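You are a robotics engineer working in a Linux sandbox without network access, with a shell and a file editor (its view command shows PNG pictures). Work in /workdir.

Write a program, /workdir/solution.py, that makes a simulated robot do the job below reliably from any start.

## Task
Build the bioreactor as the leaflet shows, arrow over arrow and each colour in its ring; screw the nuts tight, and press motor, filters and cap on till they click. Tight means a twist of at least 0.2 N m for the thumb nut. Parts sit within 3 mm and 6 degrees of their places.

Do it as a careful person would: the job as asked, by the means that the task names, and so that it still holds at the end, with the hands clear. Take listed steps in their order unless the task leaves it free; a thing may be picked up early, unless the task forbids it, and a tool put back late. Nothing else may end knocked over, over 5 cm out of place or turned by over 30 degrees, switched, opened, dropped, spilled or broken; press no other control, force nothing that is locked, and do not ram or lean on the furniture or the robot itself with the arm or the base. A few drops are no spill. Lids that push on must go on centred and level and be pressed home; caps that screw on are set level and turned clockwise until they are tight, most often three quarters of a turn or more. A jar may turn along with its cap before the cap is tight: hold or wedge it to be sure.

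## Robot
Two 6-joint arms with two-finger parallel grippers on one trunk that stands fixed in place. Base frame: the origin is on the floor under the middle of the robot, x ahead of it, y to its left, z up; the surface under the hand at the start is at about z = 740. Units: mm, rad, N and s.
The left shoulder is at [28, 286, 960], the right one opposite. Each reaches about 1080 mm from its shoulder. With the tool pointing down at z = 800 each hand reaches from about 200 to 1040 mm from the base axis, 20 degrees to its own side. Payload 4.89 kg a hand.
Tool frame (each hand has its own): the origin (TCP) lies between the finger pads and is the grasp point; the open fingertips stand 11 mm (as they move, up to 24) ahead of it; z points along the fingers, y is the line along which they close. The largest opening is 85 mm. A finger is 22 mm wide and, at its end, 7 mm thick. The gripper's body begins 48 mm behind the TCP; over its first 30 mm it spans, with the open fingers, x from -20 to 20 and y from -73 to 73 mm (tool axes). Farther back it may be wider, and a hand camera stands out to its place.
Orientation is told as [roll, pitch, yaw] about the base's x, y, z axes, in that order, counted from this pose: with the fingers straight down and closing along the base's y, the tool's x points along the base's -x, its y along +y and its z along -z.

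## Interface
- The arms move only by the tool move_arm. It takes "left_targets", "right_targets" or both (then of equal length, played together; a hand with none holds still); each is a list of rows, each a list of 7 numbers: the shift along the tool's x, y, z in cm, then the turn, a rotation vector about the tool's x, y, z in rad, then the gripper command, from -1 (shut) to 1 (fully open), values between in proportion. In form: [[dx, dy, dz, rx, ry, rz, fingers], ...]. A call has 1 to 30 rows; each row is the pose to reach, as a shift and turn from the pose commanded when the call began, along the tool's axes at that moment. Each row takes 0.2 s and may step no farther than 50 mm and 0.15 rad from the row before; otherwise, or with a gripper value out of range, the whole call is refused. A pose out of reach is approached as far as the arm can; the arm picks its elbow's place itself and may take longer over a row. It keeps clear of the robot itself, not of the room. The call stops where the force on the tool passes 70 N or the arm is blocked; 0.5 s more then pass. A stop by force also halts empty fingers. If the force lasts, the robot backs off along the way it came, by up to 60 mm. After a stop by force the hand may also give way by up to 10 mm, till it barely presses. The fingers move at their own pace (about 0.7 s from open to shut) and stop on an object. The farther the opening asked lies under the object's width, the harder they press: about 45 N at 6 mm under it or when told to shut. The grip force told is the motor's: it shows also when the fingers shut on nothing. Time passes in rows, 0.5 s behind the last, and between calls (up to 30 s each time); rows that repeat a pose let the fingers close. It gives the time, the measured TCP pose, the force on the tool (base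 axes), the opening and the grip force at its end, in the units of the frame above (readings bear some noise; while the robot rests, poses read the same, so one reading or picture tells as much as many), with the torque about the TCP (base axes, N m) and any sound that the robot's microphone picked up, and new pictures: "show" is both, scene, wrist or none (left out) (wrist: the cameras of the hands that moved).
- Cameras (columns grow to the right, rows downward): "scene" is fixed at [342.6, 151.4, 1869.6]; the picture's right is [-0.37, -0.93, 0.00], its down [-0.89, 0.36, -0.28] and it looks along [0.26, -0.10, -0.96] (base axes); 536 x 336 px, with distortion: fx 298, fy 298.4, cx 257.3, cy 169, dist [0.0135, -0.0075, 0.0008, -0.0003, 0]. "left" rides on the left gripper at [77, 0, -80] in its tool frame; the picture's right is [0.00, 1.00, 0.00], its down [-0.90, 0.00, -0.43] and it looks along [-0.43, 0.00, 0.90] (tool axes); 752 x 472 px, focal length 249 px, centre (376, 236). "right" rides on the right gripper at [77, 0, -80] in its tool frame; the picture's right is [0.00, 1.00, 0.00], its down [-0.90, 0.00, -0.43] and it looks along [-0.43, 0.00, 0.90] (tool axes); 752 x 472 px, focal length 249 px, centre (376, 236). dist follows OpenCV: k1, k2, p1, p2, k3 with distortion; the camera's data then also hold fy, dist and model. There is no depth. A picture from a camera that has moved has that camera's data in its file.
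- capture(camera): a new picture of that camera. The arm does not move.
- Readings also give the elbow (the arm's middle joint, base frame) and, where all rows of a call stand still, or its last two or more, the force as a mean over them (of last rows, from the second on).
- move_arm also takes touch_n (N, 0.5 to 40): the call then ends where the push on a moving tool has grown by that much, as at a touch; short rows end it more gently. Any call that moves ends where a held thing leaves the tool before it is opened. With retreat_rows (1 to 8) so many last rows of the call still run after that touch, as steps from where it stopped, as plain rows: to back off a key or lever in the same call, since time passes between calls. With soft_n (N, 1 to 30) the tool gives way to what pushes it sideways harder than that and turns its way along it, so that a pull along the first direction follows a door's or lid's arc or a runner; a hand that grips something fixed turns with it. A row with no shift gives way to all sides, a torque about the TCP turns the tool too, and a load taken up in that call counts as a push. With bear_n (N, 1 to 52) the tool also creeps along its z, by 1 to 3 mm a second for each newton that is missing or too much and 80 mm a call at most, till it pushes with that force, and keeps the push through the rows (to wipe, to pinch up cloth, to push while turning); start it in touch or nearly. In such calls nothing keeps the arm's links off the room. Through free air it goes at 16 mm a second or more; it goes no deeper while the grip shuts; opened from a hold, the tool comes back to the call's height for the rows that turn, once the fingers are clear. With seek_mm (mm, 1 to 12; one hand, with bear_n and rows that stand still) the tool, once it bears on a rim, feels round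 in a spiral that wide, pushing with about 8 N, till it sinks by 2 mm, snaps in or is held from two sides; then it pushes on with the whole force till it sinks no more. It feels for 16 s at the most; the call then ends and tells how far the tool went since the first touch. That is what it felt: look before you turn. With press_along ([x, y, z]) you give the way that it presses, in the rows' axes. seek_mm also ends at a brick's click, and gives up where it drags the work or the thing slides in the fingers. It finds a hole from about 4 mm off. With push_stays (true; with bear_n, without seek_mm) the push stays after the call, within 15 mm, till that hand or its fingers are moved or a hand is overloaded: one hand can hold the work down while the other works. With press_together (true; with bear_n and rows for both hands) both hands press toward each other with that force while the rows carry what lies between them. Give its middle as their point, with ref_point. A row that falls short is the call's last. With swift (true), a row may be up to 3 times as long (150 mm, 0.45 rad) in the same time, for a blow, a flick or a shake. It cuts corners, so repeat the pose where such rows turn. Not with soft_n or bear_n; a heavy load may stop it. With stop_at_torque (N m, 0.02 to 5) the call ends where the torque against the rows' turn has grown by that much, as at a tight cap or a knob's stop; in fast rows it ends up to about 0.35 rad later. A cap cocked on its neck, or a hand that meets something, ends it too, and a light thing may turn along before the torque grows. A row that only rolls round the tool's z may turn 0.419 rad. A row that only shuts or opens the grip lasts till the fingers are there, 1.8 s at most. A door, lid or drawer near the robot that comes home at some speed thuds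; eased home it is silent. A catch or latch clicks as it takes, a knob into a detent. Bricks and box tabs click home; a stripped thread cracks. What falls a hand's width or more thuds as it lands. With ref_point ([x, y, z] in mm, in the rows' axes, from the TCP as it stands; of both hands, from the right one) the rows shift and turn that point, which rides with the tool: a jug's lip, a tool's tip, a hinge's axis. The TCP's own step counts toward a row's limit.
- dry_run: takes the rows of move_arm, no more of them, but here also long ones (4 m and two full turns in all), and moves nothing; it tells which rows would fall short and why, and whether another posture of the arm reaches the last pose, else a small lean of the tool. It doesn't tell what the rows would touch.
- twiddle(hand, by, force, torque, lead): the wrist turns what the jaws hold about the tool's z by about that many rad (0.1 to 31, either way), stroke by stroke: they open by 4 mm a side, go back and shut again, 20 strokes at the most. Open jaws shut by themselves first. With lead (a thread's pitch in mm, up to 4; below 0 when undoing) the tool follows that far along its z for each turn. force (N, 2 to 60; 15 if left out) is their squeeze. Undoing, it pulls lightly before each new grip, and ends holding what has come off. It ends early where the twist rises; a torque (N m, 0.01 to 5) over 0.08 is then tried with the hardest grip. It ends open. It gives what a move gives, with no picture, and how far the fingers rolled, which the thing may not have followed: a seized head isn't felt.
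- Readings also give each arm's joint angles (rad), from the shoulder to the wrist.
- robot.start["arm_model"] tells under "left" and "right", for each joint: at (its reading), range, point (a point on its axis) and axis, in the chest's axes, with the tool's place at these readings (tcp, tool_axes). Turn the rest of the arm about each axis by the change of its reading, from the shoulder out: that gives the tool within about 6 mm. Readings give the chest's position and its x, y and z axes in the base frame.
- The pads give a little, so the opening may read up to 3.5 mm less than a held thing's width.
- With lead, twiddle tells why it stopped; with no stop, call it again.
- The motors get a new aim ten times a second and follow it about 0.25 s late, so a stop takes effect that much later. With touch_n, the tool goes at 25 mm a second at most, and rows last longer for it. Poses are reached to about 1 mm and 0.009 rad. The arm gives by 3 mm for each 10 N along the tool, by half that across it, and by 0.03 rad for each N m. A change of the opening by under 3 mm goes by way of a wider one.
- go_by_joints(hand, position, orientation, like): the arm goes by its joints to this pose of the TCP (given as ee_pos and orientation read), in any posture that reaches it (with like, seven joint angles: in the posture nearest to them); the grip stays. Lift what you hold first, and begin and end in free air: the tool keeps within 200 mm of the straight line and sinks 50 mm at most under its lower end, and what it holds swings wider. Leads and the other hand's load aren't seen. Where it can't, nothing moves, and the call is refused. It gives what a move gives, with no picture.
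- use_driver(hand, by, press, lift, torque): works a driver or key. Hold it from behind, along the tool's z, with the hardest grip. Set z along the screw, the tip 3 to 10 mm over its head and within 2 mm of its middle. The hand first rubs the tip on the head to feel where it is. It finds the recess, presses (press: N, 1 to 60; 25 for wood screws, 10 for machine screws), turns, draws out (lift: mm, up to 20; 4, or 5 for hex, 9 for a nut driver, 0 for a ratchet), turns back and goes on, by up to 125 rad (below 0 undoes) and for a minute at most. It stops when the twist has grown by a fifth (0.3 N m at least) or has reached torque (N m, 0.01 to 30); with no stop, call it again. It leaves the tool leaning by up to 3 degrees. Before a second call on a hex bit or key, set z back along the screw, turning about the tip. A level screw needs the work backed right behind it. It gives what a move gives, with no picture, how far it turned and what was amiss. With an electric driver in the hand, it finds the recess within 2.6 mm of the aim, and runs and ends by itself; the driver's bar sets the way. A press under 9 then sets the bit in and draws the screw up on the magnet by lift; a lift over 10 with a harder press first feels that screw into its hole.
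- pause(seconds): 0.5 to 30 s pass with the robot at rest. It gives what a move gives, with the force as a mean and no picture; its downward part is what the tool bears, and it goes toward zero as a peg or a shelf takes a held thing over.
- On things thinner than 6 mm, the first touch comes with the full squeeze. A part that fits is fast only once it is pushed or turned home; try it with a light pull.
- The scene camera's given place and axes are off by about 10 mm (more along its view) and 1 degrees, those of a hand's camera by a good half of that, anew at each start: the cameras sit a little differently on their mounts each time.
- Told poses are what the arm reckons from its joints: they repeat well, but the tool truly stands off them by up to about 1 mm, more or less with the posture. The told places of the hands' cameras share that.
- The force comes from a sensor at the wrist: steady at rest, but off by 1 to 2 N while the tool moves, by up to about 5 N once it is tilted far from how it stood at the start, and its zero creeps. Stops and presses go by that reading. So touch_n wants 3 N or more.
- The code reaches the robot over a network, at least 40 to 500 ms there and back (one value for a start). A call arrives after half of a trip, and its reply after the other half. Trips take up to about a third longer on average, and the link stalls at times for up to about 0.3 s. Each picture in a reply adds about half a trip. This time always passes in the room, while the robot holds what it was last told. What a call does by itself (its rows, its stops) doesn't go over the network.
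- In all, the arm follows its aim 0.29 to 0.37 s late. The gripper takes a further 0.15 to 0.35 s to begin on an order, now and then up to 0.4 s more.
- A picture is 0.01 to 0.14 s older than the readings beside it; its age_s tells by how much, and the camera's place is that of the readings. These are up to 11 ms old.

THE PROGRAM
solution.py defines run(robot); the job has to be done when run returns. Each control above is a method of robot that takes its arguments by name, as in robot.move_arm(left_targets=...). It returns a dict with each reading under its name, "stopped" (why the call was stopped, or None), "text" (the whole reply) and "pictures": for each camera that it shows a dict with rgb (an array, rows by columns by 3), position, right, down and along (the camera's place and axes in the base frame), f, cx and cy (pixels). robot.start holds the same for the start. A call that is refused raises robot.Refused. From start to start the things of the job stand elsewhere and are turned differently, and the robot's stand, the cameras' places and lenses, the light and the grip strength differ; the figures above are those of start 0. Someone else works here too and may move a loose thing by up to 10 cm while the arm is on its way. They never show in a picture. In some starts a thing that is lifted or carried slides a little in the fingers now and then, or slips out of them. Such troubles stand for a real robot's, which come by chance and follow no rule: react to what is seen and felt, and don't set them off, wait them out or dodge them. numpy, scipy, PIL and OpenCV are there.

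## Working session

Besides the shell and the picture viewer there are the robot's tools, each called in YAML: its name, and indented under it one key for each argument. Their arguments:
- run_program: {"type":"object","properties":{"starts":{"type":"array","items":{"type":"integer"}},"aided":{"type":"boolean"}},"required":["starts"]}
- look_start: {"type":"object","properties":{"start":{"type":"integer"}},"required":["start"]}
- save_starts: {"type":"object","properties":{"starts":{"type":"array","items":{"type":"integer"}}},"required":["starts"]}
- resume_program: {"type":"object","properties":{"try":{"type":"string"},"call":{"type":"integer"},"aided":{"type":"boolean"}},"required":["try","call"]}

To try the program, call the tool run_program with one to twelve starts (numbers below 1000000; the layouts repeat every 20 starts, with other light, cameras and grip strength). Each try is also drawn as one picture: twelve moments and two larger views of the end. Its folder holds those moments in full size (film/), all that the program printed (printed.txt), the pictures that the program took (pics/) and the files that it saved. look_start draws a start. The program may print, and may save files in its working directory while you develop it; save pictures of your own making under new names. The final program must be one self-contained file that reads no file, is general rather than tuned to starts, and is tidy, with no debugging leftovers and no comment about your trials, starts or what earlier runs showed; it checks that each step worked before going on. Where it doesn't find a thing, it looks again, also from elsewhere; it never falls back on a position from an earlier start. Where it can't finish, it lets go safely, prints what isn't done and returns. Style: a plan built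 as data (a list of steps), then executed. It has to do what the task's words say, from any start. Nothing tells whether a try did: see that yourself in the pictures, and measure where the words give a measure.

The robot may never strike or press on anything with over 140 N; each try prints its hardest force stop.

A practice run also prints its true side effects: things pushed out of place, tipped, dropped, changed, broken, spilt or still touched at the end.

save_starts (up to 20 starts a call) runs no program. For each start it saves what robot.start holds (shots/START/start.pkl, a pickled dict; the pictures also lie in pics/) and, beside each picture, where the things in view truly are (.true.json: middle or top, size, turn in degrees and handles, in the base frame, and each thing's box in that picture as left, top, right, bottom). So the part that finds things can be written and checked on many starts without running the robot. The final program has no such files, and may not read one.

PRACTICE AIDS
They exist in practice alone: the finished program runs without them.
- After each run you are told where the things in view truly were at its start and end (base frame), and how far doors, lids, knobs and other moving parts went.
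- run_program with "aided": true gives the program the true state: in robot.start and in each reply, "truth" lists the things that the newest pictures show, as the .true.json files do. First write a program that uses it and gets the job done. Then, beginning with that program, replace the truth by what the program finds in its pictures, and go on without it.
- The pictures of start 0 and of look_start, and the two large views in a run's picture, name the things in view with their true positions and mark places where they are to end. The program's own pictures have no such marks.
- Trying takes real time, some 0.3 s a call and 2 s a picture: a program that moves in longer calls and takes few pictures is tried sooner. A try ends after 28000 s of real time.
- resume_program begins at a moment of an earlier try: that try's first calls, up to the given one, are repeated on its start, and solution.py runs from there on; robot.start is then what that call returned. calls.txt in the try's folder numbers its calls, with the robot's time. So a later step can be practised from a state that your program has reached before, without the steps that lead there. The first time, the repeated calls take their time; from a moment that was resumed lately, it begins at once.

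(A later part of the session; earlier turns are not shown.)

```bash
cd /workdir && cat -n src/h_build.py
```

```text
     1	# ----------------------------------------------------------------------------- building
     2	
     3	SURE = 0.45
     4	ATTEMPTS = 6
     5	TIGHT = 0.3
     6	BULKY = ("stand", "rack", "leaflet", "head plate")
     7	
     8	# How far a fit may shift and turn a body along each axis.
     9	NEAR = np.array([2, 2, 0.01, 1e-5, 1e-5, 0.02])
    10	CLOSE = np.array([3, 3, 0.01, 1e-5, 1e-5, 0.03])
    11	SNUG = np.array([0.15, 0.3, 0.15, 0.002, 0.002, 0.03])
    12	SLID = np.array([0.15, 0.3, 3, 0.02, 0.1, 0.02])
    13	
    14	
    15	def note(*words):
    16	    print(*words)
    17	
    18	
    19	class Builder:
    20	    """Carries out the plan, step by step, and checks each step."""
    21	
    22	    def __init__(self, robot):
    23	        self.hands = [Hand(robot, "right"), Hand(robot, "left")]
    24	        self.scene = Scene()
    25	        self.built, self.rests = ["stand"], []
    26	        self.origin = self.bias = None
    27	
    28	    # ---- getting about
    29	
    30	    def park(self, hand):
    31	        x, y, z, yaw = PARKING[hand.name]
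    32	        if np.linalg.norm(hand.pose[:3, 3] - [x, y, z]) > 100:
    33	            hand.opening = OPEN
    34	            self.go(hand, tool_pose((x, y, z), np.radians(yaw)))
    35	
    36	    def travel(self, hand, goal, **options):
    37	        """Brings the hand to a pose by a clear way, with the other hand parked."""
    38	        self.park(next(other for other in self.hands if other is not hand))
    39	        self.go(hand, goal, **options)
    40	
    41	    def go(self, hand, goal, **options):
    42	        for _ in range(2):
    43	            obstacles = self.scene.but(hand.load.name) if hand.load else self.scene.but()
    44	            stop = hand.move(*plan_route(hand, goal, obstacles), goal, **options)
    45	            off = inverse(goal) @ hand.pose
    46	            if stop:
    47	                raise Trouble(f"the {hand.name} arm was stopped on its way: {stop}")
    48	            if np.linalg.norm(off[:3, 3]) < 8 and np.linalg.norm(rotvec(off)) < 0.06:
    49	                return
    50	        raise Trouble(f"the {hand.name} arm fell short")
    51	
    52	    # ---- looking
    53	
    54	    def tour(self, variant=0):
    55	        """Views of the whole table; each variant sees it from other places."""
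    56	        views = []
    57	        for hand in self.hands:
    58	            hand.opening = OPEN
    59	            for x, y, z, yaw in SURVEY[hand.name]:
    60	                goal = tool_pose((x + 35 * variant, y - 40 * hand.side * variant, z), np.radians(yaw - 25 * variant))
    61	                self.travel(hand, within_reach(hand, goal), show="wrist")
    62	                views.append(hand.view())
    63	        return views
    64	
    65	    def calibrate(self, views):
    66	        """Finds how both cameras sit on the hands, from the fingers and from things that both of them see."""
    67	        for hand in self.hands:
    68	            prepare_camera([view for view in views if view.camera is hand.camera])
    69	        mosaic = Mosaic(views)
    70	        landmarks = [self.scene.find_standing(name, mosaic) for name in ("stand", "rack", "head plate", "gasket", "blue bottle")]
    71	        landmarks = [body for trust, body in landmarks if trust > 0.3]
    72	        fit(landmarks, views, landmarks, reaches=(6, 4, 3, 2, 1.5), calibrate=True)
    73	
    74	    def survey(self):
    75	        """Finds everything on the table, anew or for the first time; looks again from elsewhere for what is missing."""
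    76	        scene, views = self.scene, [hand.view() for hand in self.hands]
    77	        stand = scene.bodies.get("stand")
    78	        for variant in range(3):
    79	            views += self.tour(variant)
    80	            if variant == 0 and stand is None:
    81	                self.calibrate(views)
    82	            elif variant == 0:
    83	                self.confirm(views)
    84	            self.locate([name for name in SHAPES if name not in scene.bodies], views)
    85	            if all(name in scene.bodies for name in SHAPES if name != "strip"):
    86	                break
    87	        if "stand" not in scene.bodies:
    88	            if stand:
    89	                scene.bodies["stand"] = stand
    90	            raise Trouble("the stand is nowhere to be seen")
    91	        if stand:
    92	            self.move_assembly(scene["stand"].pose @ inverse(stand.pose), but="stand")
    93	        else:
    94	            self.rests = [shift(*body.place) for body in scene.but() if body.name in STEPS and abs(body.place[2] - TABLE) < 1]
    95	
    96	    def confirm(self, views):
    97	        """Keeps the loose things that the views show where they were, and forgets the others."""
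    98	        scene = self.scene
    99	        for body in scene.but(*self.built[1:]):
   100	            freedom = FREE / 4 if lean(body.pose) > 0.1 else NEAR
   101	            trust, found = scene.best(body.name, [body.pose], views, freedom, slack=np.inf)
   102	            note("confirm", body.name, round(trust, 2), found and (found.place - body.place).round(1))
   103	            del scene.bodies[body.name]
   104	            if trust > SURE:
   105	                scene.add(found, views)
   106	
   107	    def locate(self, names, views):
   108	        """Searches the views for these things, wherever and however they lie."""
   109	        scene, plain, masked = self.scene, Mosaic(views), None
   110	        for name in names:
   111	            found = [(0.0, None)]
   112	            if name in STEPS and STEPS[name].base in self.built:
   113	                seats = [raised(self.goal(STEPS[name]), z) for z in np.arange(-6, STEPS[name].entry + 4, 6)[:6]]
   114	                found.append(scene.best(name, seats, views, FREE / 8, enough=1, slack=np.inf))
   115	            if name in RACKED and "rack" in scene.bodies:
   116	                trust, body = scene.best(name, [self.rack_hole(name)], views, NEAR, slack=np.inf)
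   117	                found.append((trust + 0.15, body))
   118	            elif name in BULKY:
   119	                found.append(scene.find_standing(name, plain))
   120	            elif name in MARKS:
   121	                masked = masked or Mosaic(views, [body for body in scene.but(name) if body.name in BULKY])
   122	                found.append(scene.find_standing(name, masked))
   123	            if max(trust for trust, _ in found) < SURE + 0.1 and name in STEPS and name != "vessel":
   124	                found.append(scene.find_fallen(name, plain))
   125	            trust, body = max(found, key=lambda entry: entry[0])
   126	            note("locate", name, [round(t, 2) for t, _ in found[1:]], body and body.place.round(1), body and round(np.degrees(lean(body.pose))))
   127	            if trust > SURE:
   128	                scene.add(body, views)
   129	        if all(name in names and name in scene.bodies for name in ("air filter", "exhaust filter")):
   130	            poses = [scene["air filter"].pose, scene["exhaust filter"].pose]
   131	            poses.sort(key=lambda pose: -colour_support(scene["air filter"].at(pose), views, scene.but("exhaust filter"), ["green"]))
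   132	            scene["air filter"].pose, scene["exhaust filter"].pose = poses
   133	
   134	    def goal(self, step):
   135	        return self.scene[step.base].pose @ shift(*step.seat)
   136	
   137	    def rack_hole(self, name):
   138	        return self.scene["rack"].pose @ shift(*RACK_HOLES[RACKED[name]], RACK_TOP - seat_depth(name))
   139	
   140	    def move_assembly(self, change, but=None):
   141	        for name in self.built:
   142	            if name != but:
   143	                self.scene[name].pose = change @ self.scene[name].pose
   144	
   145	    def refit(self, body, view, freedom):
   146	        """The body as a close view shows it, and how far that is to be trusted."""
   147	        body, others = body.at(body.pose), self.scene.but(body.name)
   148	        tilted = lean(body.pose) > 0.1
   149	        views = [view] + (self.scene.witnesses.get(body.name, []) if tilted else [])
   150	        fit([body], views, others, FREE / 4 if tilted else freedom, (5, 3, 2, 1.5))
   151	        trust = edge_support(body, [view], others)[0]
   152	        note("  refit", body.name, round(trust, 2), (body.place - self.scene[body.name].place).round(2), round(heading(body.pose) - heading(self.scene[body.name].pose), 4))
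   153	        return body, trust
   154	
   155	    def track(self, base, view):
   156	        """Follows the whole assembly as a close view shows it, and then the thing that the next part sits on."""
   157	        scene = self.scene
   158	        anchor = "head plate" if "head plate" in self.built else "stand"
   159	        body, trust = self.refit(scene[anchor], view, CLOSE)
   160	        if trust < 0.3:
   161	            raise Trouble(f"the {anchor} is not where it was")
   162	        self.move_assembly(body.pose @ inverse(scene[anchor].pose))
   163	        if base != anchor:
   164	            scene.bodies[base] = self.refit(scene[base], view, NEAR / 2)[0]
   165	
   166	    # ---- taking a part
   167	
   168	    def pick(self, step, way):
   169	        hand, grip, scene = way.hand, step.grip, self.scene
   170	        body = scene[step.part].at(way.pick @ inverse(way.grasp))
   171	        hand.opening = grip.width + PICK_MARGIN
   172	        top = carry(body.pose, part_skin(body.name))[:, 2].max()
   173	        above = top - carry(way.pick, [0, 0, fingertip(grip.width)])[2] + 12
   174	        self.travel(hand, within_reach(hand, raised(way.pick, above + 20)), show="wrist")
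   175	        for heights in ((above, 0), (0,)):
   176	            view = hand.view()
   177	            body, trust = self.refit(body, view, CLOSE)
   178	            if trust < 0.35:
   179	                raise Trouble(f"the {body.name} is not where it was")
   180	            tool = off_table(body.pose @ way.grasp, grip)
   181	            if np.linalg.norm((tool - hand.pose)[:3, 3]) > 1.2:
   182	                if hand.move(*[raised(tool, z) for z in heights], step=5, touch_n=5, show="wrist" if heights[0] else "none"):
   183	                    raise Trouble(f"the fingers met something at the {body.name}")
   184	        self.origin, held = body.pose, inverse(hand.pose) @ body.pose
   185	        self.bias = inverse(body.pose) @ self.as_held(body, view, grip, SLID, [(0, 0), (2, 0), (-2, 0)])[1]
   186	        hand.grip(0)
   187	        if abs(hand.width - grip.width) > 4:
   188	            raise Trouble(f"the fingers missed the {body.name}")
   189	        hand.load, hand.load_width = body.at(clamped(held, grip, way.grasp)), hand.width
   190	        hand.move(raised(hand.pose, lift_height(body.name)), step=12)
   191	
   192	    # ---- putting it in its place
   193	
   194	    def as_held(self, body, view, grip, freedom, slides):
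   195	        """The best fit of a part between the fingers, begun from each slide (drop, swing), with its support."""
   196	        tool = view.hand.pose
   197	        pivot = tool_pose(carry(tool, [0, 0, fingertip(grip.width) - grip.depth]), np.arctan2(-tool[0, 1], tool[1, 1]))
   198	        others, fits = self.scene.but(body.name), []
   199	        for drop, swing in slides:
   200	            slid = body.at(pivot @ shift(z=drop) @ turn(y=swing) @ inverse(pivot) @ body.pose)
   201	            fit([slid], [view], others, freedom + [3 * np.sin(lean(tool @ DOWN)), 0, 0, 0, 0, 0], (5, 3, 2, 1.5), pivot)
   202	            fits.append((edge_support(slid, [view], others)[0], slid.pose))
   203	        return max(fits, key=first)
   204	
   205	    def aim(self, hand, step, seat):
   206	        """From a view of the held part over its seat, the tool pose that seats it."""
   207	        view = hand.view()
   208	        held = hand.load.at(hand.pose @ hand.load.pose @ self.bias)
   209	        snug = self.as_held(held, view, step.grip, SNUG, [(0, 0)])
   210	        slid = self.as_held(held, view, step.grip, SLID, product((0, 3, 6, 9, 12), (0, -0.1, 0.1)))
   211	        pose = (slid if slid[0] > snug[0] + 0.12 else snug)[1]
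   212	        note("  in hand", *[f"{s:.2f} {(inverse(hand.pose) @ (p - held.pose))[:3, 3].round(1)} {rotvec(inverse(hand.pose) @ p @ inverse(held.pose) @ hand.pose).round(3)}" for s, p in (snug, slid)])
   213	        hand.load = held.at(inverse(hand.pose) @ pose @ inverse(self.bias))
   214	        self.scene.bodies[held.name] = held.at(hand.pose @ hand.load.pose)
   215	        self.track(step.base, view)
   216	        return self.scene[step.base].pose @ seat @ inverse(hand.load.pose)
   217	
   218	    def lower(self, hand, tool, entry, beyond=5):
   219	        """Lowers the tool until it touches, setting it right again just before the entry; gives its height over the seat."""
   220	        heights = [hand.pose[2, 3] - tool[2, 3]]
   221	        while heights[-1] > -beyond:
   222	            careful = heights[-1] < 8 or entry - 4 < heights[-1] < entry + 8
   223	            heights.append(heights[-1] - (1.2 if careful else 4))
   224	        heights = np.array(heights[1:])
   225	        for leg in np.split(heights, [np.sum(heights > entry + 4), np.sum(heights > entry + 1.5)]):
   226	            if hand.play([raised(tool, z) for z in leg], touch_n=5):
   227	                break
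   228	        note("  lowered", (hand.pose - tool)[:3, 3].round(2), rotvec(hand.pose @ inverse(tool)).round(3))
   229	        return hand.pose[2, 3] - tool[2, 3]
   230	
   231	    def insert(self, hand, step, seat):
   232	        """Lowers the held part into its seat; where it lands on a rim, feels for the way in, and looks again."""
   233	        tool = self.scene[step.base].pose @ seat @ inverse(hand.load.pose)
   234	        self.travel(hand, raised(tool, step.entry + 16), show="wrist")
   235	        hand.heard, slack = "", 5 if step.action == "click" else 2.5
   236	        for attempt in range(3):
   237	            tool = self.aim(hand, step, seat)
   238	            hand.move(raised(tool, step.entry + 7), step=5, show="wrist")
   239	            tool = self.aim(hand, step, seat)
   240	            left = self.lower(hand, tool, step.entry)
   241	            if left > slack and not hand.load.round and not hand.clicked:
   242	                hand.wiggle(2.5, 1.3 + 0.5 * attempt, 0.016 + 0.008 * attempt)
   243	                left = self.lower(hand, tool, step.entry)
   244	            elif left > slack and not hand.clicked:
   245	                hand.press(8, seek_mm=3 + attempt)
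   246	                left = hand.pose[2, 3] - tool[2, 3]
   247	                note("  sought", (hand.pose - tool)[:3, 3].round(2))
   248	            if left < slack or hand.clicked:
   249	                return
   250	            hand.move(raised(hand.pose, step.entry + 16 - left), step=8, show="wrist")
   251	        raise Trouble(f"the {step.part} does not go in")
   252	
   253	    def click(self, hand, step):
   254	        for force in (8, 14, 20, 26):
   255	            if not hand.clicked:
   256	                hand.press(force, rows=5)
   257	        if not hand.clicked:
   258	            raise Trouble(f"the {step.part} did not click")
   259	
   260	    def release(self, hand):
   261	        """Opens the fingers a little, if they hold anything, and lifts them clear."""
   262	        hand.load = None
   263	        if hand.width > hand.opening + 1:
   264	            hand.grip(hand.width + RELEASE_MARGIN)
   265	        hand.move(within_reach(hand, raised(hand.pose, 55)), step=15, show="wrist")
   266	
   267	    def put_down(self, hand, pose):
   268	        """Sets the held part down in a pose on the table or in the rack."""
   269	        name = hand.load.name
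   270	        tool, lift = pose @ inverse(hand.load.pose), lift_height(name)
   271	        self.travel(hand, raised(tool, lift))
   272	        if self.lower(hand, tool, lift - 15, beyond=15) > 20 and name in RACKED:
   273	            hand.press(8, seek_mm=4)
   274	        self.scene[name].pose = hand.pose @ hand.load.pose
   275	
   276	    # ---- the nuts
   277	
   278	    def wind(self, hand, step, angle, opening, pace, torque, **options):
   279	        """Turns a nut clockwise by an angle, stroke by stroke. Gives how far it went, and whether the torque ended it."""
   280	        nut, others = self.goal(step) @ shift(z=-step.entry), self.scene.but(step.part)
   281	        height = (nut @ shift(z=4) @ grasp_pose(step.grip, lean(hand.pose @ DOWN)))[2, 3]
   282	        axis, wide = carry(hand.pose, [0, 0, fingertip(step.grip.width) - step.grip.depth]), step.grip.width + 8
   283	
   284	        def room(sense):
   285	            start = raised(hand.pose, height - hand.pose[2, 3])
   286	            for swing in np.arange(0.1, 6.05, 0.1):
   287	                tool = shift(*axis) @ turn(z=-sense * swing) @ shift(*-axis) @ start
   288	                if hand.posture(tool).spare < 6 or hand.gaps(tool, wide, others).min() < 1.5:
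   289	                    break
   290	            return swing - 0.1
   291	
   292	        turned = 0.0
   293	        while turned < angle - 0.1:
   294	            wanted = min(angle - turned, 29 * pace)
   295	            if room(1) < min(wanted, 2.5):
   296	                start = np.r_[hand.pose[:2, 3], height]
   297	                if hand.width < wide - 2:
   298	                    hand.grip(wide)
   299	                hand.twist(-min(room(-1), angle - turned - room(1) + 0.2), 0.4, axis, start)
   300	            if room(1) < 0.2:
   301	                raise Trouble(f"there is no room to turn the {step.part}")
   302	            if hand.opening != opening:
   303	                hand.grip(opening)
   304	            if abs(hand.width - step.grip.width) > 2 or hand.reading("grip_force") < 2:
   305	                raise Trouble(f"the fingers missed the {step.part}")
   306	            roll, growth = hand.posture(hand.pose).roll, np.clip(torque - hand.reading("torque")[2], 0.1, torque + 0.03)
   307	            stop = hand.twist(min(room(1), wanted), pace, axis, stop_at_torque=float(growth), **options)
   308	            turned += max(roll - hand.posture(hand.pose).roll, 0.1)
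   309	            tight = "torque" in (stop or "") or hand.reading("torque")[2] > 0.85 * torque
   310	            if stop or tight:
   311	                return turned, tight
   312	        return turned, False
   313	
   314	    def screw(self, hand, step):
   315	        """Starts a nut on its thread and runs it down, lightly held, to just over the plate."""
   316	        hand.load, light = None, step.grip.width - 2.8
   317	        turned = self.wind(hand, step, 8, light, 0.4, 0.14, bear_n=3)[0]
   318	        turned += self.wind(hand, step, 32 - turned, light, 0.4, 0.14)[0]
   319	        note("  run down", turned)
   320	
   321	    def draw_up(self, step):
   322	        """Tightens one nut with the hardest grip. Gives how far it turned."""
   323	        nut, others = self.scene[step.part].at(self.goal(step) @ shift(z=-step.entry)), self.scene.but(step.part)
   324	        way = plan_transfer(self.hands, nut, nut.pose, step, others)
   325	        if way is None:
   326	            raise Trouble(f"no hand can reach the {step.part}")
   327	        hand, stance = way.hand, inverse(self.scene[step.base].pose) @ raised(way.place, 4)
   328	        hand.opening = step.grip.width + 8
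   329	        self.travel(hand, raised(self.scene[step.base].pose @ stance, 25), show="wrist")
   330	        self.track(step.base, hand.view())
   331	        if hand.move(self.scene[step.base].pose @ stance, step=5, touch_n=5):
   332	            raise Trouble(f"the fingers met something at the {step.part}")
   333	        turned, tight = self.wind(hand, step, 45, 0, 0.12, TIGHT, bear_n=3)
   334	        note("  tightened", step.part, turned, tight)
   335	        self.release(hand)
   336	        if not tight:
   337	            raise Trouble(f"the {step.part} does not get tight")
   338	        return turned
   339	
   340	    def tighten(self):
   341	        """Draws the nuts up in turn, until none of them gives much any more."""
   342	        firm = 0
   343	        for name in 4 * NUTS[::-1]:
   344	            firm = firm + 1 if self.draw_up(STEPS[name]) < 0.6 else 1
   345	            if firm == len(NUTS):
   346	                return
   347	
   348	    # ---- the steps
   349	
   350	    def seated(self, step):
   351	        """Whether a part that needs no click lies in its place already."""
   352	        offset = inverse(self.goal(step)) @ self.scene[step.part].pose
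   353	        keyed = self.scene[step.part].round or abs(heading(offset)) < 0.1
   354	        return step.action != "click" and keyed and lean(offset) < 0.1 and np.hypot(*offset[:2, 3]) < 2.5 and offset[2, 3] < 2.5
   355	
   356	    def relay(self, step):
   357	        """Sets a part that lies badly down in a handier way."""
   358	        scene, others = self.scene, self.scene.but(step.part)
   359	        rests = [rest for rest in self.rests if min(other.gap(rest[None, :3, 3] + 10 * UP)[0] for other in others) > 40]
   360	        rests.sort(key=lambda rest: np.linalg.norm(rest[:3, 3] - scene[step.part].place))
   361	        if step.part in RACKED and lean(scene[step.part].pose) < np.radians(110):
   362	            rests = [self.rack_hole(step.part)]
   363	        relay, way = plan_relay(self.hands, scene[step.part], self.goal(step), step, rests[:5], others)
   364	        note("relay", step.part, way.hand.name, round(way.cost, 1), "pitch", round(np.degrees(lean(way.grasp @ DOWN))))
   365	        self.pick(relay, way)
   366	        self.put_down(way.hand, way.place @ inverse(way.grasp))
   367	        self.release(way.hand)
   368	
   369	    def check(self, step, seat, view):
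   370	        """Makes sure, in a view from just above, that the part has stayed in its seat."""
   371	        scene = self.scene
   372	        self.track(step.base, view)
   373	        scene[step.part].pose = scene[step.base].pose @ seat
   374	        body, trust = self.refit(scene[step.part], view, NEAR)
   375	        if trust < 0.3 or np.linalg.norm(body.place - scene[step.part].place) > 3.5:
   376	            raise Trouble(f"the {step.part} is not in its place")
   377	        scene.bodies[step.part] = body
   378	
   379	    def mount(self, step):
   380	        scene = self.scene
   381	        way = plan_transfer(self.hands, scene[step.part], self.goal(step), step, scene.but(step.part))
   382	        if way is None:
   383	            self.relay(step)
   384	            raise Trouble(f"the {step.part} had to be set down first")
   385	        note("step", step.part, way.hand.name, round(way.cost, 1), "pitch", round(np.degrees(lean(way.grasp @ DOWN))))
   386	        seat = inverse(scene[step.base].pose) @ way.place @ inverse(way.grasp)
   387	        self.pick(step, way)
   388	        self.insert(way.hand, step, seat)
   389	        if step.action == "click":
   390	            self.click(way.hand, step)
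   391	        if step.action == "screw":
   392	            self.screw(way.hand, step)
   393	            seat = seat @ shift(z=-step.entry)
   394	        self.release(way.hand)
   395	        scene[step.part].pose = scene[step.base].pose @ seat
   396	        if step.action != "click":
   397	            self.check(step, seat, way.hand.view())
   398	
   399	    def do(self, step):
   400	        if step.action == "tighten":
   401	            return self.tighten()
   402	        if step.part not in self.scene.bodies:
   403	            raise Trouble(f"the {step.part} is nowhere to be seen")
   404	        if not self.seated(step):
   405	            self.mount(step)
   406	        self.built.append(step.part)
   407	
   408	    def let_go(self, hand):
   409	        """Puts what the hand still holds back where it was taken, or else straight down, and lifts the hand clear."""
   410	        try:
   411	            if hand.load:
   412	                self.put_down(hand, self.origin)
   413	        except Trouble as trouble:
   414	            print("While letting go:", trouble)
   415	            if hand.load:
   416	                height = carry(hand.pose @ hand.load.pose, part_skin(hand.load.name))[:, 2].min() - TABLE
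   417	                hand.load = None
   418	                hand.move(raised(hand.pose, -height), step=4, touch_n=5)
   419	        if hand.pose[2, 3] < TABLE + 280 or hand.opening == 0:
   420	            self.release(hand)
   421	
   422	    def attempt(self, step):
   423	        """Does a step; after any trouble lets go, looks at everything anew and tries again."""
   424	        for attempt in range(ATTEMPTS):
   425	            try:
   426	                if attempt or not self.scene.bodies:
   427	                    self.survey()
   428	                self.do(step)
   429	                return True
   430	            except Trouble as trouble:
   431	                print(f"{step.part}: {trouble}")
   432	                for hand in self.hands:
   433	                    self.let_go(hand)
   434	                self.scene.bodies.pop(step.part, None)
   435	        return False
   436	
   437	
   438	def run(robot):
   439	    builder, steps = Builder(robot), list(PLAN)
   440	    try:
   441	        while steps and builder.attempt(steps[0]):
   442	            steps.pop(0)
   443	        for hand in builder.hands:
   444	            builder.park(hand)
   445	    except Trouble as trouble:
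   446	        print(trouble)
   447	    print("Not done: " + ", ".join(f"{step.action} {step.part}" for step in steps) if steps else "The bioreactor is built.")
```

```bash
cd /workdir && cat src/e_find.py; cat mk.py devlog.py lg tmp/sub.py; nproc; free -g
```

```text
# ----------------------------------------------------------------------------- finding things

WORKSPACE = np.array([[340.0, -660.0], [1140.0, 700.0]])


class Mosaic:
    """Several views laid over each other on level slices, where a thing is sharp at its own height only."""

    def __init__(self, views, ignored=(), area=WORKSPACE, cell=2.5):
        self.views, self.cell, self.corner = views, cell, area[0]
        self.masks = [view.free * view.open_pixels(ignored, 4) for view in views]
        self.x, self.y = np.meshgrid(*[np.arange(*area[:, k], cell, dtype=np.float32) for k in (0, 1)])
        self.slices = {}

    def slice(self, colour, z):
        if (colour, z) not in self.slices:
            total, weights = np.zeros_like(self.x), np.full_like(self.x, 0.05)
            for view, mask in zip(self.views, self.masks):
                eye, axes = view.eye.astype(np.float32), view.pose[:3, :3]
                lens = np.array([[view.f, 0, view.centre[0]], [0, view.f, view.centre[1]], [0, 0, 1]])
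                warp = lens @ axes.T @ np.c_[self.cell * np.eye(3, 2), np.r_[self.corner, TABLE + z] - eye]
                both = cv2.warpPerspective(cv2.merge([view.likeness(colour) * mask, 255 * mask]), warp, self.x.shape[::-1],
                                           flags=cv2.INTER_LINEAR | cv2.WARP_INVERSE_MAP)
                offset = self.x - eye[0], self.y - eye[1], np.float32(TABLE + z) - eye[2]
                ahead = sum(o * float(a) for o, a in zip(offset, axes[:, 2])) > 20
                weight = ahead * (160000 / (sum(o * o for o in offset) + 40000)) ** 2 / 255
                total += weight * both[..., 0]
                weights += weight * both[..., 1]
            self.slices[colour, z] = total / weights
        return self.slices[colour, z]

    def response(self, mark):
        n = int(mark.outer / self.cell) + 1
        r = self.cell * np.hypot(*np.mgrid[-n:n + 1, -n:n + 1])
        kernel = ramp(r, mark.inner - 1.5, mark.inner + 1) * ramp(r, mark.outer + 1.5, mark.outer - 1)
        return cv2.filter2D(self.slice(mark.colour, round(mark.z)), -1, mark.weight * kernel / kernel.sum())

    def candidates(self, marks, yaws=(0.0,), count=6):
        """The level poses at which the marks show best, with their scores."""
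        spots = {}
        for mark in marks:
            spots[mark.x, mark.y] = spots.get((mark.x, mark.y), 0) + self.response(mark)
        best, best_yaw = np.full_like(self.x, -9), np.zeros_like(self.x)
        for yaw in yaws:
            score = sum(cv2.warpAffine(image, np.c_[np.eye(2), -carry(turn(z=yaw), [*xy, 0])[:2] / self.cell], image.shape[::-1])
                        for xy, image in spots.items())
            best_yaw[score > best] = yaw
            best = np.maximum(best, score)
        best /= sum(max(m.weight, 0) for m in marks)
        found = []
        for _ in range(count):
            at = np.unravel_index(best.argmax(), best.shape)
            found.append((best[at], shift(self.x[at], self.y[at], TABLE) @ turn(z=best_yaw[at])))
            best[np.hypot(self.x - self.x[at], self.y - self.y[at]) < 18] = -9
        return found


@lru_cache(maxsize=None)
def solid_skin(solid):
    return Body("solid", [solid]).skin(4)


def colour_support(body, views, others, colours=TINTS):
    """How much of the body's coloured surface shows its colour in the views."""
    total = count = 0.0
    for solid in body.solids:
        if isinstance(solid, Tube) and solid.colour in colours:
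            points = carry(body.pose, solid_skin(solid))
            for view in views:
                seen = points[view.shows(points, [b for b in others if b.name != body.name])]
                seen = seen[~body.hides(view.eye, seen, -0.3)] if len(seen) else seen
                if len(seen):
                    weight = (300 / np.linalg.norm(body.middle - view.eye)) ** 2
                    total += weight * sample(view.likeness(solid.colour), view.pixels(seen)[None]).sum(dtype=float) / 255
                    count += weight * len(seen)
    return total / (count + 2)


def edge_support(body, views, others):
    """How much of the body's outline lies on edges of the views, and how many points tell."""
    matches = [m for m in (match_edges(body, view, others, 2) for view in views) if m]
    count = sum(len(m.weight) for m in matches)
    return sum(m.weight @ ramp(abs(misfit(m)[0]), 1.4, 0.7) for m in matches) / (count + 5), count


def tumbled(body, views, seed, key):
    """The poses, near a seed for the middle of its key solid, in which a body's colours fit the views best."""
    rng = np.random.default_rng(0)
    centre = np.array([0, 0, (key.z0 + key.z1) / 2])
    skins = [(s.colour if s.colour in TINTS else "glass", solid_skin(s) - centre) for s in body.solids if s.colour]
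    skins = [(colour, points[rng.choice(len(points), 40)]) for colour, points in skins]
    places, axes = seed + rng.normal(0, 3, (1200, 3)), unit(rng.normal(size=(1200, 3)))
    for spread in (1, 0.6, 0.4, 0.25, 0.15):
        across = unit(np.cross(UP, axes))
        frames = np.stack([np.cross(across, axes), across, axes], 1)
        score = 0.0
        for colour, own in skins:
            points = places[:, None] + own @ frames
            pixels = [view.pixels(points) for view in views]
            like = sum(sample(v.likeness(colour), uv) / 255 for v, uv in zip(views, pixels))
            seen = sum(sample(v.free, uv) * v.inside(uv) for v, uv in zip(views, pixels))
            score += (1 + (colour == key.colour)) * np.mean(np.minimum(like, seen) / (seen + 0.3), 1)
            score -= 0.05 * np.maximum(TABLE - 2 - points[..., 2].min(1), 0)
        best = np.argsort(-score)[:30]
        pose = shift(*places[best[0]])
        pose[:3, :3] = frames[best[0]].T
        best = np.repeat(best, 15)
        places = places[best] + rng.normal(0, 4 * spread, (len(best), 3))
        axes = unit(axes[best] + rng.normal(0, 0.2 * spread, (len(best), 3)))
    return [pose @ turn(y=flip) @ shift(*-centre) for flip in (0, np.pi)]


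class Scene:
    """Where everything is believed to be."""

    def __init__(self):
        self.bodies, self.witnesses = {}, {}

    def __getitem__(self, name):
        return self.bodies[name]

    def add(self, body, views):
        self.bodies[body.name], self.witnesses[body.name] = body, nearest_views(body.middle, views, 4)

    def but(self, *names):
        return [body for name, body in self.bodies.items() if name not in names]

    def trust(self, body, views):
        """From 0 to 1, how well the views bear out a body's outline and colours."""
        others = self.but(body.name)
        edges = edge_support(body, views, others)[0]
        if not any(isinstance(s, Tube) and s.colour in TINTS for s in body.solids):
            return edges
        return min(edges, 0.2 + colour_support(body, views, others))

    def impossible(self, body, slack):
        """Whether a body would reach into the table or another thing by more than slack."""
        core = carry(body.pose, part_skin(body.name))
        if body.name != "leaflet" and core[:, 2].min() < TABLE - 2 * slack:
            return True
        return any(other.gap(core).min() < -slack for other in self.but(body.name))

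    def best(self, name, poses, views, freedom, enough=0.66, slack=4):
        """The best borne out of a part's possible poses after fitting, with its trust."""
        ranked = [(0.0, None)]
        for pose in poses:
            body = Body(name, SHAPES[name], pose)
            near = nearest_views(body.middle, views)
            if near and not self.impossible(body, 2 * slack):
                fit([body], near, self.but(name), freedom, (5, 3, 2, 1.5))
                ranked.append((0.0 if self.impossible(body, slack) else self.trust(body, near), body))
                if ranked[-1][0] > enough:
                    break
        return max(ranked, key=first)

    def find_standing(self, name, mosaic):
        marks = MARKS[name]
        turning = any(m.x or m.y for m in marks)
        found = mosaic.candidates(marks, np.radians(np.arange(0, 360, 3)) if turning else (0.0,), 3 if turning else 12)
        return self.best(name, [pose for score, pose in found if score > 0.15], mosaic.views, FLAT)

    def find_fallen(self, name, mosaic):
        body = Body(name, SHAPES[name])
        key = max((s for s in body.solids if s.colour in TINTS),
                  key=lambda s: (s.colour in HUES, s.r * (s.z1 - s.z0 + 5)))
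        seeds = [(score, pose[:3, 3] + z * UP) for z in (12, 30, 55, 85, 115, 140, 165)
                 for score, pose in mosaic.candidates(spot(key.colour, key.bore * (key.bore > 9), key.r, z), count=8)]
        poses, tried = [], []
        for score, seed in sorted(seeds, key=lambda entry: -entry[0]):
            free = all(other.gap(seed[None])[0] > 3 for other in self.but(name))
            if free and score > 0.2 and len(tried) < 6 and all(np.linalg.norm(seed - t) > 35 for t in tried):
                tried.append(seed)
                poses += tumbled(body, nearest_views(seed, mosaic.views), seed, key)
        trust, body = self.best(name, poses, mosaic.views, FREE)
        return self.polished(body, mosaic.views) if body else (trust, body)

    def polished(self, body, views):
        """The best of several fits of a tilted body from slightly different beginnings, with its trust."""
        steps = np.random.default_rng(0).normal(0, [1, 1, 1, 0.07, 0.07, 0.07], (12, 6))
        top = shift(z=0.75 * body.high[2])
        poses = [body.pose] + [nudged(body.pose @ top, step) @ inverse(top) for step in steps]
        return self.best(body.name, poses, views, FREE, enough=1)


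def nearest_views(point, views, count=6):
    showing = [view for view in views if view.shows(point[None])[0]]
    return sorted(showing, key=lambda view: np.linalg.norm(view.eye - point))[:count]


"""mk.py [until[N]=PART] [skip[N]=a,b] [drop[N]=a@0.3,b] [wall=S] [resume=RUN:CALL] [extra=file]  -> development solution.py"""
import sys,glob,pickle,base64,numpy as np
a=dict(x.split('=',1) for x in sys.argv[1:])
s=''.join(open(f).read() for f in sorted(glob.glob('/workdir/src/*.py')))
state=None; n0=0
if 'resume' in a:
    run,n=a['resume'].split(':'); n0=int(n)
    st=pickle.load(open(f'/workdir/runs/{run}/state_{int(a.get("state",n0)):04d}.pkl','rb'))
    s0=pickle.load(open('/workdir/shots/0/start.pkl','rb'))
    def plain(x):
        if isinstance(x,np.ndarray): return x.tolist()
        if isinstance(x,dict): return {k:plain(v) for k,v in x.items()}
        if isinstance(x,(list,tuple)): return [plain(v) for v in x]
        return x
    st['start']={'arm_model':s0['arm_model'],'chest position':s0['chest position'],'pictures':{c:{k:v for k,v in p.items() if k!='rgb'} for c,p in s0['pictures'].items()}}
    state=base64.b64encode(pickle.dumps(plain(st))).decode()
key=lambda n: tuple(round(v) for v in pickle.load(open(f'/workdir/shots/{n}/start.pkl','rb'))['left_ee_pos'][:2]) if n else None
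tab=lambda w,f: {key(k[len(w):]):f(v) for k,v in a.items() if k.startswith(w)}
s+=f"\n_SKIP={tab('skip',lambda v:v.split(','))}\n_DROP={tab('drop',lambda v:v.split(','))}\n_UNTILS={tab('until',str)}\n_WALL={int(a.get('wall',4500))}\n"
if 'extra' in a: s+='\n'+open(a['extra']).read()
s+=f"\n_STATE={state!r}\n_N0={n0}\n_UNTIL={a.get('until')!r}\n_RESURVEY={'resurvey' in a or (state is not None and st['part']=='survey')}\n"+open('/workdir/devlog.py').read()
open('/workdir/solution.py','w').write(s)
compile(s,'solution.py','exec')
# ---- development wrapper (not part of the final program)
import pickle as _pk, base64 as _b64, traceback as _tb, time as _time
class _Log:
    def __init__(s,r):
        s._r=r; s.start=r.start; s.Refused=r.Refused; s.n=_N0; s.f=open('calls.log','w'); s.p=open('replies.pkl','wb'); s.keep(None,None,r.start)
    def keep(s,name,k,o):
        o=dict(o); o['pictures']={c:{**p,'rgb':cv2.imencode('.png',p['rgb'])[1]} for c,p in (o.get('pictures') or {}).items()}
        _pk.dump((s.n,name,k,o),s.p); s.p.flush()
    def __getattr__(s,name):
        fn=getattr(s._r,name)
        def call(**k):
            if _time.time()-_T0>_WALL: note('WATCHDOG'); raise SystemError('wall')
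            o=fn(**k); s.n+=1; s.keep(name,k,o)
            h=k.get('hand') or k.get('camera') or ('left' if 'left_targets' in k else 'right')
            opt=' '.join(f'{a}={np.round(b,2) if isinstance(b,(list,float)) else b}' for a,b in k.items() if not a.endswith('_targets') and b!='none')
            rows=k.get(h+'_targets')
            line=f"#{s.n} {name if name!='move_arm' else ''}{h[0]} {opt}"
            if rows: line+=f" n={len(rows)} {[round(v,2) for v in rows[-1]]}".replace(', ',',').replace('-0.0,','0,').replace('0.0,','0,')
            if h+'_ee_pos' in o:
                line+=f" -> t={o['time']} p={o[h+'_ee_pos']} o={o[h+'_orientation']} F={o[h+'_force']} T={o[h+'_torque']} w={o[h+'_gripper_width']} g={o[h+'_grip_force']}".replace(', ',',')
                ex=[l for l in o['text'].split('\n') if l and not l.startswith(('left_','right_','time','chest','left joints','right joints','pictures','stopped'))]
                if o['stopped']: line+=f" STOP={o['stopped'].split(';')[0]}"
                if ex: line+=f" {ex}"
            s.f.write(line+'\n'); s.f.flush()
            return o
        return call
def print(*a): note('PRINT',*a); __builtins__['print'](*a) if isinstance(__builtins__,dict) else __builtins__.print(*a)
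def note(*a):
    _LOG.f.write('   >> '+' '.join(str(x) for x in a)+'\n'); _LOG.f.flush()
def _save(self,part):
    st=dict(n=_LOG.n,part=part,poses={k:b.pose for k,b in self.scene.bodies.items()},built=list(self.built),rests=list(self.rests),cams={h.name:(h.camera.mount,h.camera.grey,h.opening) for h in self.hands})
    _pk.dump(st,open(f'state_{_LOG.n:04d}.pkl','wb')); note('STATE',_LOG.n,part,'cpu',round(_time.process_time()),'wall',round(_time.time()-_T0))
_survey=Builder.survey
def _survey2(self):
    if self.scene.bodies: _save(self,'survey')
    return _survey(self)
Builder.survey=_survey2
_do=Builder.do
def _do2(self,step):
    if any(w in step.part for w in _SKIP.get(_KEY,_SKIP.get(None,()))): return
    if step.part in self.built: return
    _save(self,step.part)
    if step.part==_UNTIL or step.part==_UNTILS.get(_KEY): raise SystemError('until')
    return _do(self,step)
Builder.do=_do2
_insert=Builder.insert
_DROPPED=set()
def _insert2(self,hand,step,seat):
    for w in _DROP.get(_KEY,_DROP.get(None,())):
        w,_,share=w.partition('@')
        if w in step.part and step.part not in _DROPPED:
            _DROPPED.add(step.part)
            tool=raised(self.scene[step.base].pose@seat@inverse(hand.load.pose),step.entry+16)
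            self.park(next(o for o in self.hands if o is not hand))
            poses=hand.path([*plan_route(hand,tool,self.scene.but(step.part)),tool],45)
            k=max(1,int(len(poses)*float(share or 0.3))); note('DEV DROP',step.part,k,len(poses))
            hand.play(poses[:k]); hand.load=None; hand.grip(hand.width+14); hand.grip(0)
            raise Trouble(f'the {step.part} was dropped for practice')
    return _insert(self,hand,step,seat)
Builder.insert=_insert2
_init=Builder.__init__
def _init2(self,robot):
    if _STATE:
        st=_pk.loads(_b64.b64decode(_STATE)); robot.start={**st['start'],**{k:v for k,v in robot.start.items() if k!='pictures'},'pictures':st['start']['pictures']}
    _init(self,robot); globals()['_B']=self
    if _STATE:
        self.scene.bodies={k:Body(k,SHAPES[k],np.array(p)) for k,p in st['poses'].items()}; self.built=st['built']; self.rests=[np.array(p) for p in st['rests']]
        for h in self.hands:
            m,g,h.opening=st['cams'][h.name]; h.camera.mount=np.array(m); h.camera.grey=np.array(g,np.float32); h.reply={**h.reply,'pictures':{}}
        if _RESURVEY: self.survey()
Builder.__init__=_init2
_run=run
def run(robot):
    global _LOG,_T0,_KEY
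    _KEY=tuple(round(v) for v in robot.start['left_ee_pos'][:2])
    _T0=_time.time()
    np.set_printoptions(precision=3,suppress=True,linewidth=170)
    _LOG=_Log(robot)
    try: _run(_LOG)
    except SystemError: pass
    except Exception: note(_tb.format_exc()); print(_tb.format_exc()[-600:])
    note('END wall',round(_time.time()-_T0))
#!/bin/bash
# lg RUN [from-pattern]  : compact log
python3 - "$@" <<'PY'
import sys,re
L=open(f'/workdir/runs/{sys.argv[1]}/calls.log').read().split('\n')
a=sys.argv[2] if len(sys.argv)>2 else ''; b=sys.argv[3] if len(sys.argv)>3 else None
i=next((k for k,l in enumerate(L) if a in l),0); j=next((k for k,l in enumerate(L) if k>i and b and b in l),len(L))
for l in L[i:j]:
    if 'w=85.' in l and 'STOP' not in l: continue
    if '>> confirm' in l and float(re.search(r' (\d\.\d+) ',l).group(1))>0.45: continue
    l=l.replace('stopped in row ','').replace('the force on the tool changed by as much as was asked','touch').replace('show=wrist ','P ').replace('np.float64','')
    l=re.sub(r'\((left|right) hand\): ','',l); l=re.sub(r'press_along=\[[^]]*\] ','',l); l=re.sub(r' +',' ',l)
    l=re.sub(r'T=\[[^,]*,[^,]*,([^]]*)\]',r'Tz=\1',l)
    l=re.sub(r" n=\d+ \[[^]]*\]","",l) if "-v" not in sys.argv else l
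    l=re.sub(r" ?,? ?.stops so far[^\]]*","",l)
    print(l[:230])
PY
def sub(p,a,b,c=1):
    p='/workdir/src/'+p if '/' not in p and p[1]=='_' else p
    s=open(p).read(); assert a in s,(p,a); open(p,'w').write(s.replace(a,b) if c==0 else s.replace(a,b,c))
def between(p,a,b,new):
    p='/workdir/src/'+p
    s=open(p).read(); i=s.index(a); j=s.index(b,i) if b else len(s); open(p,'w').write(s[:i]+new+s[j:])
2
               total        used        free      shared  buff/cache   available
Mem:               3           0           3           0           0           3
Swap:              0           0           0
```

View /workdir/start0/pics/000_scene.png

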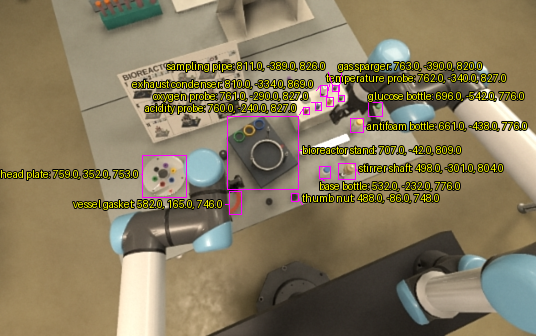

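```bash
cd /workdir && cat dev.py; cat tmp/sh.py; cat tmp/s5.py; cat tmp/s8.py; cat tmp/p1.py; ls runs
```

```text
import glob,sys,pickle,os
sys.path.insert(0,'/workdir')
import tools as TL
_src=''.join(open(f).read() for f in sorted(glob.glob('/workdir/src/*.py')))
open('/workdir/tmp/all_src.py','w').write(_src)
exec(compile(_src,'/workdir/tmp/all_src.py','exec'))
np.set_printoptions(precision=2,suppress=True,linewidth=170)
MOUNT=np.eye(4); MOUNT[:3,3]=[77,0,-80]
_a=np.arcsin(0.43); MOUNT[:3,:3]=np.array([[0,1,0],[-np.cos(_a),0,-np.sin(_a)],[-np.sin(_a),0,np.cos(_a)]]).T
def hand_pose(o,h):
    T=shift(*o[h+'_ee_pos']); T[:3,:3]=Rotation.from_euler('xyz',o[h+'_orientation']).as_matrix()@np.diag([-1.,1,-1]); return T
def mk(p,cam,o,h): return View(p,cam,gripper(o[h+'_gripper_width'],hand_pose(o,h)))
def dm(c):
    T=inverse(MOUNT)@c.mount; return np.r_[T[:3,3],1000*rotvec(T)]
def draw(v,bodies,others=(),s=3,box=None,pad=15):
    E=[visible_edges(b,v,others)[1] for b in bodies]
    U=np.vstack(E)
    if box is None:
        if not len(U): return np.zeros((50,50,3),np.uint8)
        lo=np.maximum(U.min(0)-pad,0).astype(int); hi=(U.max(0)+pad).astype(int); box=(*lo,*hi)
    im=v.rgb[box[1]:box[3],box[0]:box[2],::-1]
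    if s<0: s=-s/max(im.shape[:2])
    im=cv2.resize((255*(im/255.)**0.8).astype(np.uint8),None,fx=s,fy=s,interpolation=cv2.INTER_CUBIC)
    for u in U:
        q=(u-box[:2]+0.5)*s-0.5; cv2.circle(im,(int(round(q[0])),int(round(q[1]))),1,(255,255,0),-1)
    return im
def show(b): return f"{b.name}: {b.place} yaw {np.degrees(heading(b.pose)):.2f} lean {np.degrees(lean(b.pose)):.2f}"
def replies(run):
    out=[]
    with open(f'/workdir/runs/{run}/replies.pkl','rb') as f:
        while True:
            try: n,name,k,o=pickle.load(f)
            except EOFError: break
            for p in o['pictures'].values(): p['rgb']=cv2.imdecode(p['rgb'],1)
            out.append((n,name,k,o))
    return out
class Replay:
    """Fake robot that plays back a run's replies."""
    Refused=ValueError
    def __init__(s,run):
        s.R=replies(run); s.start=s.R[0][3]; s.i=0
    def __getattr__(s,name):
        def call(**k):
            s.i+=1; return s.R[s.i][3]
        return call
def state(run,n):
    st=pickle.load(open(f'/workdir/runs/{run}/state_{n:04d}.pkl','rb'))
    S=Scene(); S.bodies={k:Body(k,SHAPES[k],np.array(p)) for k,p in st['poses'].items()}
    class C: pass
    cams={}
    for h,(m,g,_) in st['cams'].items():
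        c=C(); c.mount=m; c.grey=g; cams[h]=c
    return S,cams
def viewof(R,n,cams):
    o=[r for r in R if r[0]==n][0][3]; h=[c for c in o['pictures'] if c!='scene'][0]
    return mk(o['pictures'][h],cams[h],o,h)
def poseof(R,n,h): return hand_pose([r for r in R if r[0]==n][0][3],h)
"""shape fitting helpers"""
exec(open('/workdir/dev.py').read())
from scipy.optimize import minimize
def allviews(run,cams,a=0,b=10**6):
    out={}
    for n,name,k,o in replies(run):
        if a<=n<=b:
            for h,p in o['pictures'].items():
                if h!='scene' and n>0: out[n]=mk(p,cams[h],o,h)
    return out
def score(body,views,others):
    s=0;c=0
    for v in views:
        own,uv,normal=visible_edges(body,v,others)
        if len(own)>5:
            k=contrast(v,uv,normal,np.array([-0.5,0.,0.5])).mean(1)
            s+=np.sqrt(k).mean(); c+=1
    return s/max(c,1)
def shapefit(name,make,p0,pose,views,others,steps=(0.8,0.4,0.2,0.1),free=(0,1)):
    p=np.r_[p0,0,0,0].astype(float); n=len(p0)
    f=lambda p: score(Body(name,make(*p[:n]),shift(*p[n:])@pose),views,others)
    best=f(p)
    for st in steps:
        for it in range(6):
            imp=False
            for k in list(range(n))+[n+j for j in free]:
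                for d in (st,-st):
                    q=p.copy(); q[k]+=d; s=f(q)
                    if s>best+1e-5: best,p,imp=s,q,True; break
            if not imp: break
    return p,best,Body(name,make(*p[:n]),shift(*p[n:])@pose)
def sheet(b,views,others,out='tmp/a.png',size=330,cols=4):
    ims=[]
    for v in views:
        U=visible_edges(b,v,others)[1]
        if len(U)<5: continue
        ims.append(draw(v,[b],others,s=-size,pad=10))
    TL.mont(ims,cols,out)
"""collect (part, kind, view, pose, others) from runs"""
exec(open('/workdir/tmp/sh.py').read())
def collect(runs,names):
    data={n:[] for n in names}
    for run in runs:
        ns=sorted(int(f[-8:-4]) for f in glob.glob(f'runs/{run}/state_*'))
        R=replies(run)
        for a,b in zip(ns,ns[1:]+[10**6]):
            st=pickle.load(open(f'runs/{run}/state_{a:04d}.pkl','rb')); name=st['part']
            if name not in names: continue
            S,cams=state(run,a)
            if name not in S.bodies: continue
            body=S[name]; held=None; phase=0; k=0
            for n,_,kw,o in R:
                if not a<n<=b or not kw: continue
                h='left' if 'left_targets' in kw else 'right'
                T=hand_pose(o,h); gripped=o[h+'_grip_force']>10 and o[h+'_gripper_width']>3
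                if gripped and phase==0:
                    phase=1; g=STEPS[name].grip; held=inverse(T)@body.pose
                    held=clamped(held,g,inverse(held))
                if phase==1 and not gripped: phase=2
                if not o['pictures'] or h not in o['pictures']: continue
                v=mk(o['pictures'][h],cams[h],o,h)
                if phase==0 and np.linalg.norm(T[:2,3]-body.place[:2])<80:
                    body=body.at(body.pose.copy()); fit([body],[v],S.but(name),CLOSE,(5,3,2,1.5)); data[name].append((run,n,'stand',v,body.pose,S.but(name)))
                elif phase==1 and k<1:
                    k+=1; data[name].append((run,n,'held',v,T@held,S.but(name)))
                elif phase==2 and n==b:
                    S2,_=state(run,b); nxt=pickle.load(open(f'runs/{run}/state_{b:04d}.pkl','rb'))
                    if name in nxt['built']: data[name].append((run,n,'seated',v,S2[name].pose,S2.but(name)))
    return data
def refine(items,solids,name,iters=(3,2,1.5)):
    """per-edge corrections"""
    bodies=[Body(name,solids,it[4].copy()) for it in items]
    for b,it in zip(bodies,items):
        fr=np.array([.5,.5,1.5,.004,.004,.01]) if it[2]=='held' else np.array([1.5,1.5,.3,1e-4,1e-4,.01])
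        fit([b],[it[3]],it[5],fr,(3,2,1.5))
    zs=np.unique(np.r_[bodies[0].tubes[:,1],bodies[0].tubes[:,2]])
    rows=[];keys={}
    for i,(b,it) in enumerate(zip(bodies,items)):
        m=match_edges(b,it[3],it[5],2.5)
        if not m: continue
        err,pts=misfit(m); v=it[3]
        def d(dirs): return np.sum((v.pixels(pts+0.01*dirs)-v.pixels(pts))*m.normal,1)/0.01
        r=np.hypot(*m.own[:,:2].T); rad=np.c_[m.own[:,:2]/r[:,None],0*r]@b.pose[:3,:3].T
        dr=d(rad); dz=d(np.tile(b.pose[:3,2],(len(r),1))); dx=[d(np.tile(e,(len(r),1))) for e in np.eye(3)]
        for j in range(len(r)):
            circ=np.min(abs(zs-m.own[j,2]))<1e-6
            key=(round(r[j],2),round(m.own[j,2],2) if circ else 'side%d'%np.searchsorted(zs,m.own[j,2]))
            rows.append((i,keys.setdefault(key,len(keys)),dr[j],dz[j] if circ else 0,dx[0][j],dx[1][j],dx[2][j],err[j],m.weight[j]))
    A=np.array(rows); K=len(keys); N=len(items)
    J=np.zeros((len(A),2*K+3*N)); idx=np.arange(len(A)); ki=A[:,1].astype(int); vi=A[:,0].astype(int)
    J[idx,2*ki]=A[:,2]; J[idx,2*ki+1]=A[:,3]
    for c in range(3): J[idx,2*K+3*vi+c]=A[:,4+c]
    pri=np.r_[np.full(2*K,1/1.0**2),np.concatenate([[1/.3**2,1/.3**2,1/.7**2] if it[2]=='held' else [1,1,1/.2**2] for it in items])]*3
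    x=np.zeros(J.shape[1])
    for _ in range(8):
        res=A[:,7]+J@x; w=A[:,8]/(1+(res/0.7)**2)**2
        x=np.linalg.solve(J.T@(w[:,None]*J)+np.diag(pri),-J.T@(w*A[:,7]))
    for key,k in sorted(keys.items(),key=lambda e:(str(e[0][1]).startswith('s'),e[0][1] if not isinstance(e[0][1],str) else int(e[0][1][4:]),e[0][0])):
        sel=ki==k
        print(f'   r {key[0]:5} z {str(key[1]):6} n={sel.sum():4} w={A[sel,8].mean():.2f} inl={np.mean(A[sel,8]*(abs(res[sel])<0.8)):.2f}  -> r {key[0]+x[2*k]:.2f}'+('' if isinstance(key[1],str) else f' z {key[1]+x[2*k+1]:.2f}'))
    return bodies
def sheet2(items,bodies,out='tmp/a.png',size=300,cols=6,raw=True):
    ims=[]
    for it,b in zip(items,bodies):
        v=it[3]; U=visible_edges(b,v,it[5])[1]
        if len(U)<5: continue
        lo=np.maximum(U.min(0)-8,0).astype(int); hi=(U.max(0)+8).astype(int)
        ims.append(draw(v,[b],it[5],s=-size,box=(*lo,*hi)))
    TL.mont(ims,cols,out)
def closeups(*names):
    D=pickle.load(open('tmp/closeups.pkl','rb')); out=[]
    class C: pass
    for name in names:
        for run,k,kind,p,mount,grey,T,w,pose,others in D[name]:
            c=C(); c.mount=mount; c.grey=grey
            out.append((run,k,kind,View(p,c,gripper(w,T)),pose,[Body(n,SHAPES[n],q) for n,q in others.items()]))
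    return out
exec(open('/workdir/tmp/s5.py').read())
class B(Builder):
    def __init__(s): s.scene=Scene()
b=B()
for name in ['temperature probe','oxygen probe','acidity probe','sampling pipe','sparger','condenser','motor','stirrer','yellow bottle','green bottle','blue bottle','nut 1','nut 2','nut 3']:
    for run,k,kind,v,pose,others in closeups(name):
        if kind!='held': continue
        b.scene.bodies={o.name:o for o in others}; held=Body(name,SHAPES[name],pose); T=v.hand.pose; g=STEPS[name].grip
        snug=b.as_held(held,v,g,SNUG,[(0,0)])
        drop=b.as_held(held,v,g,np.array([.15,.3,3,.002,.002,.02]),product((0,3,6,9,12),(0,)))
        slid=b.as_held(held,v,g,SLID,product((0,3,6,9,12),(0,-.1,.1)))
        print(name[:8],run,k,*[f"| {s:.2f} {(inverse(T) @ (p - held.pose))[:3, 3].round(1)} {rotvec(inverse(T) @ p @ inverse(held.pose) @ T)[:2].round(3)*1000}" for s,p in (snug,drop,slid)])
import sys,time
exec(open('/workdir/dev.py').read())
class R: pass
r=R(); r.start=pickle.load(open('shots/0/start.pkl','rb'))
H=[Hand(r,'right'),Hand(r,'left')]
for n in map(int,sys.argv[1:]):
    S=Scene(); S.bodies={k:Body(k,SHAPES[k],p) for k,p in pickle.load(open(f'tmp/scene{n}.pkl','rb')).items()}
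    out=[]; t=time.time()
    for st in PLAN:
        if not st.grip: continue
        goal=S[st.base].pose@shift(*st.seat)
        w=plan_transfer(H,S[st.part],goal,st,S.but(st.part))
        if w is None: out.append(f'**{st.part}:NONE')
        else:
            p=np.degrees(np.arcsin(w.grasp[0,2]))
            out.append(f"{st.part[:6]}:{w.hand.name[0]}{w.cost:.0f}"+(f"p{p:.0f}" if abs(p)>1 else ''))
        S.bodies[st.part]=S[st.part].at(goal@shift(z=-st.entry) if st.action=='screw' else goal)
    print(n,round(time.time()-t),S['stand'].place[:2].round(),' '.join(out),flush=True)
002_start1
003_start0
004_start0
005_start0
006_start0
006_start1
006_start2
006_start3
006_start4
006_start5
006_start6
006_start7
006_start8
006_start9
007_start0
008_start0
009_start0
010_start0
011_start0
012_start0
013_start1
013_start2
013_start5
014_start0
014_start10
014_start3
014_start4
```

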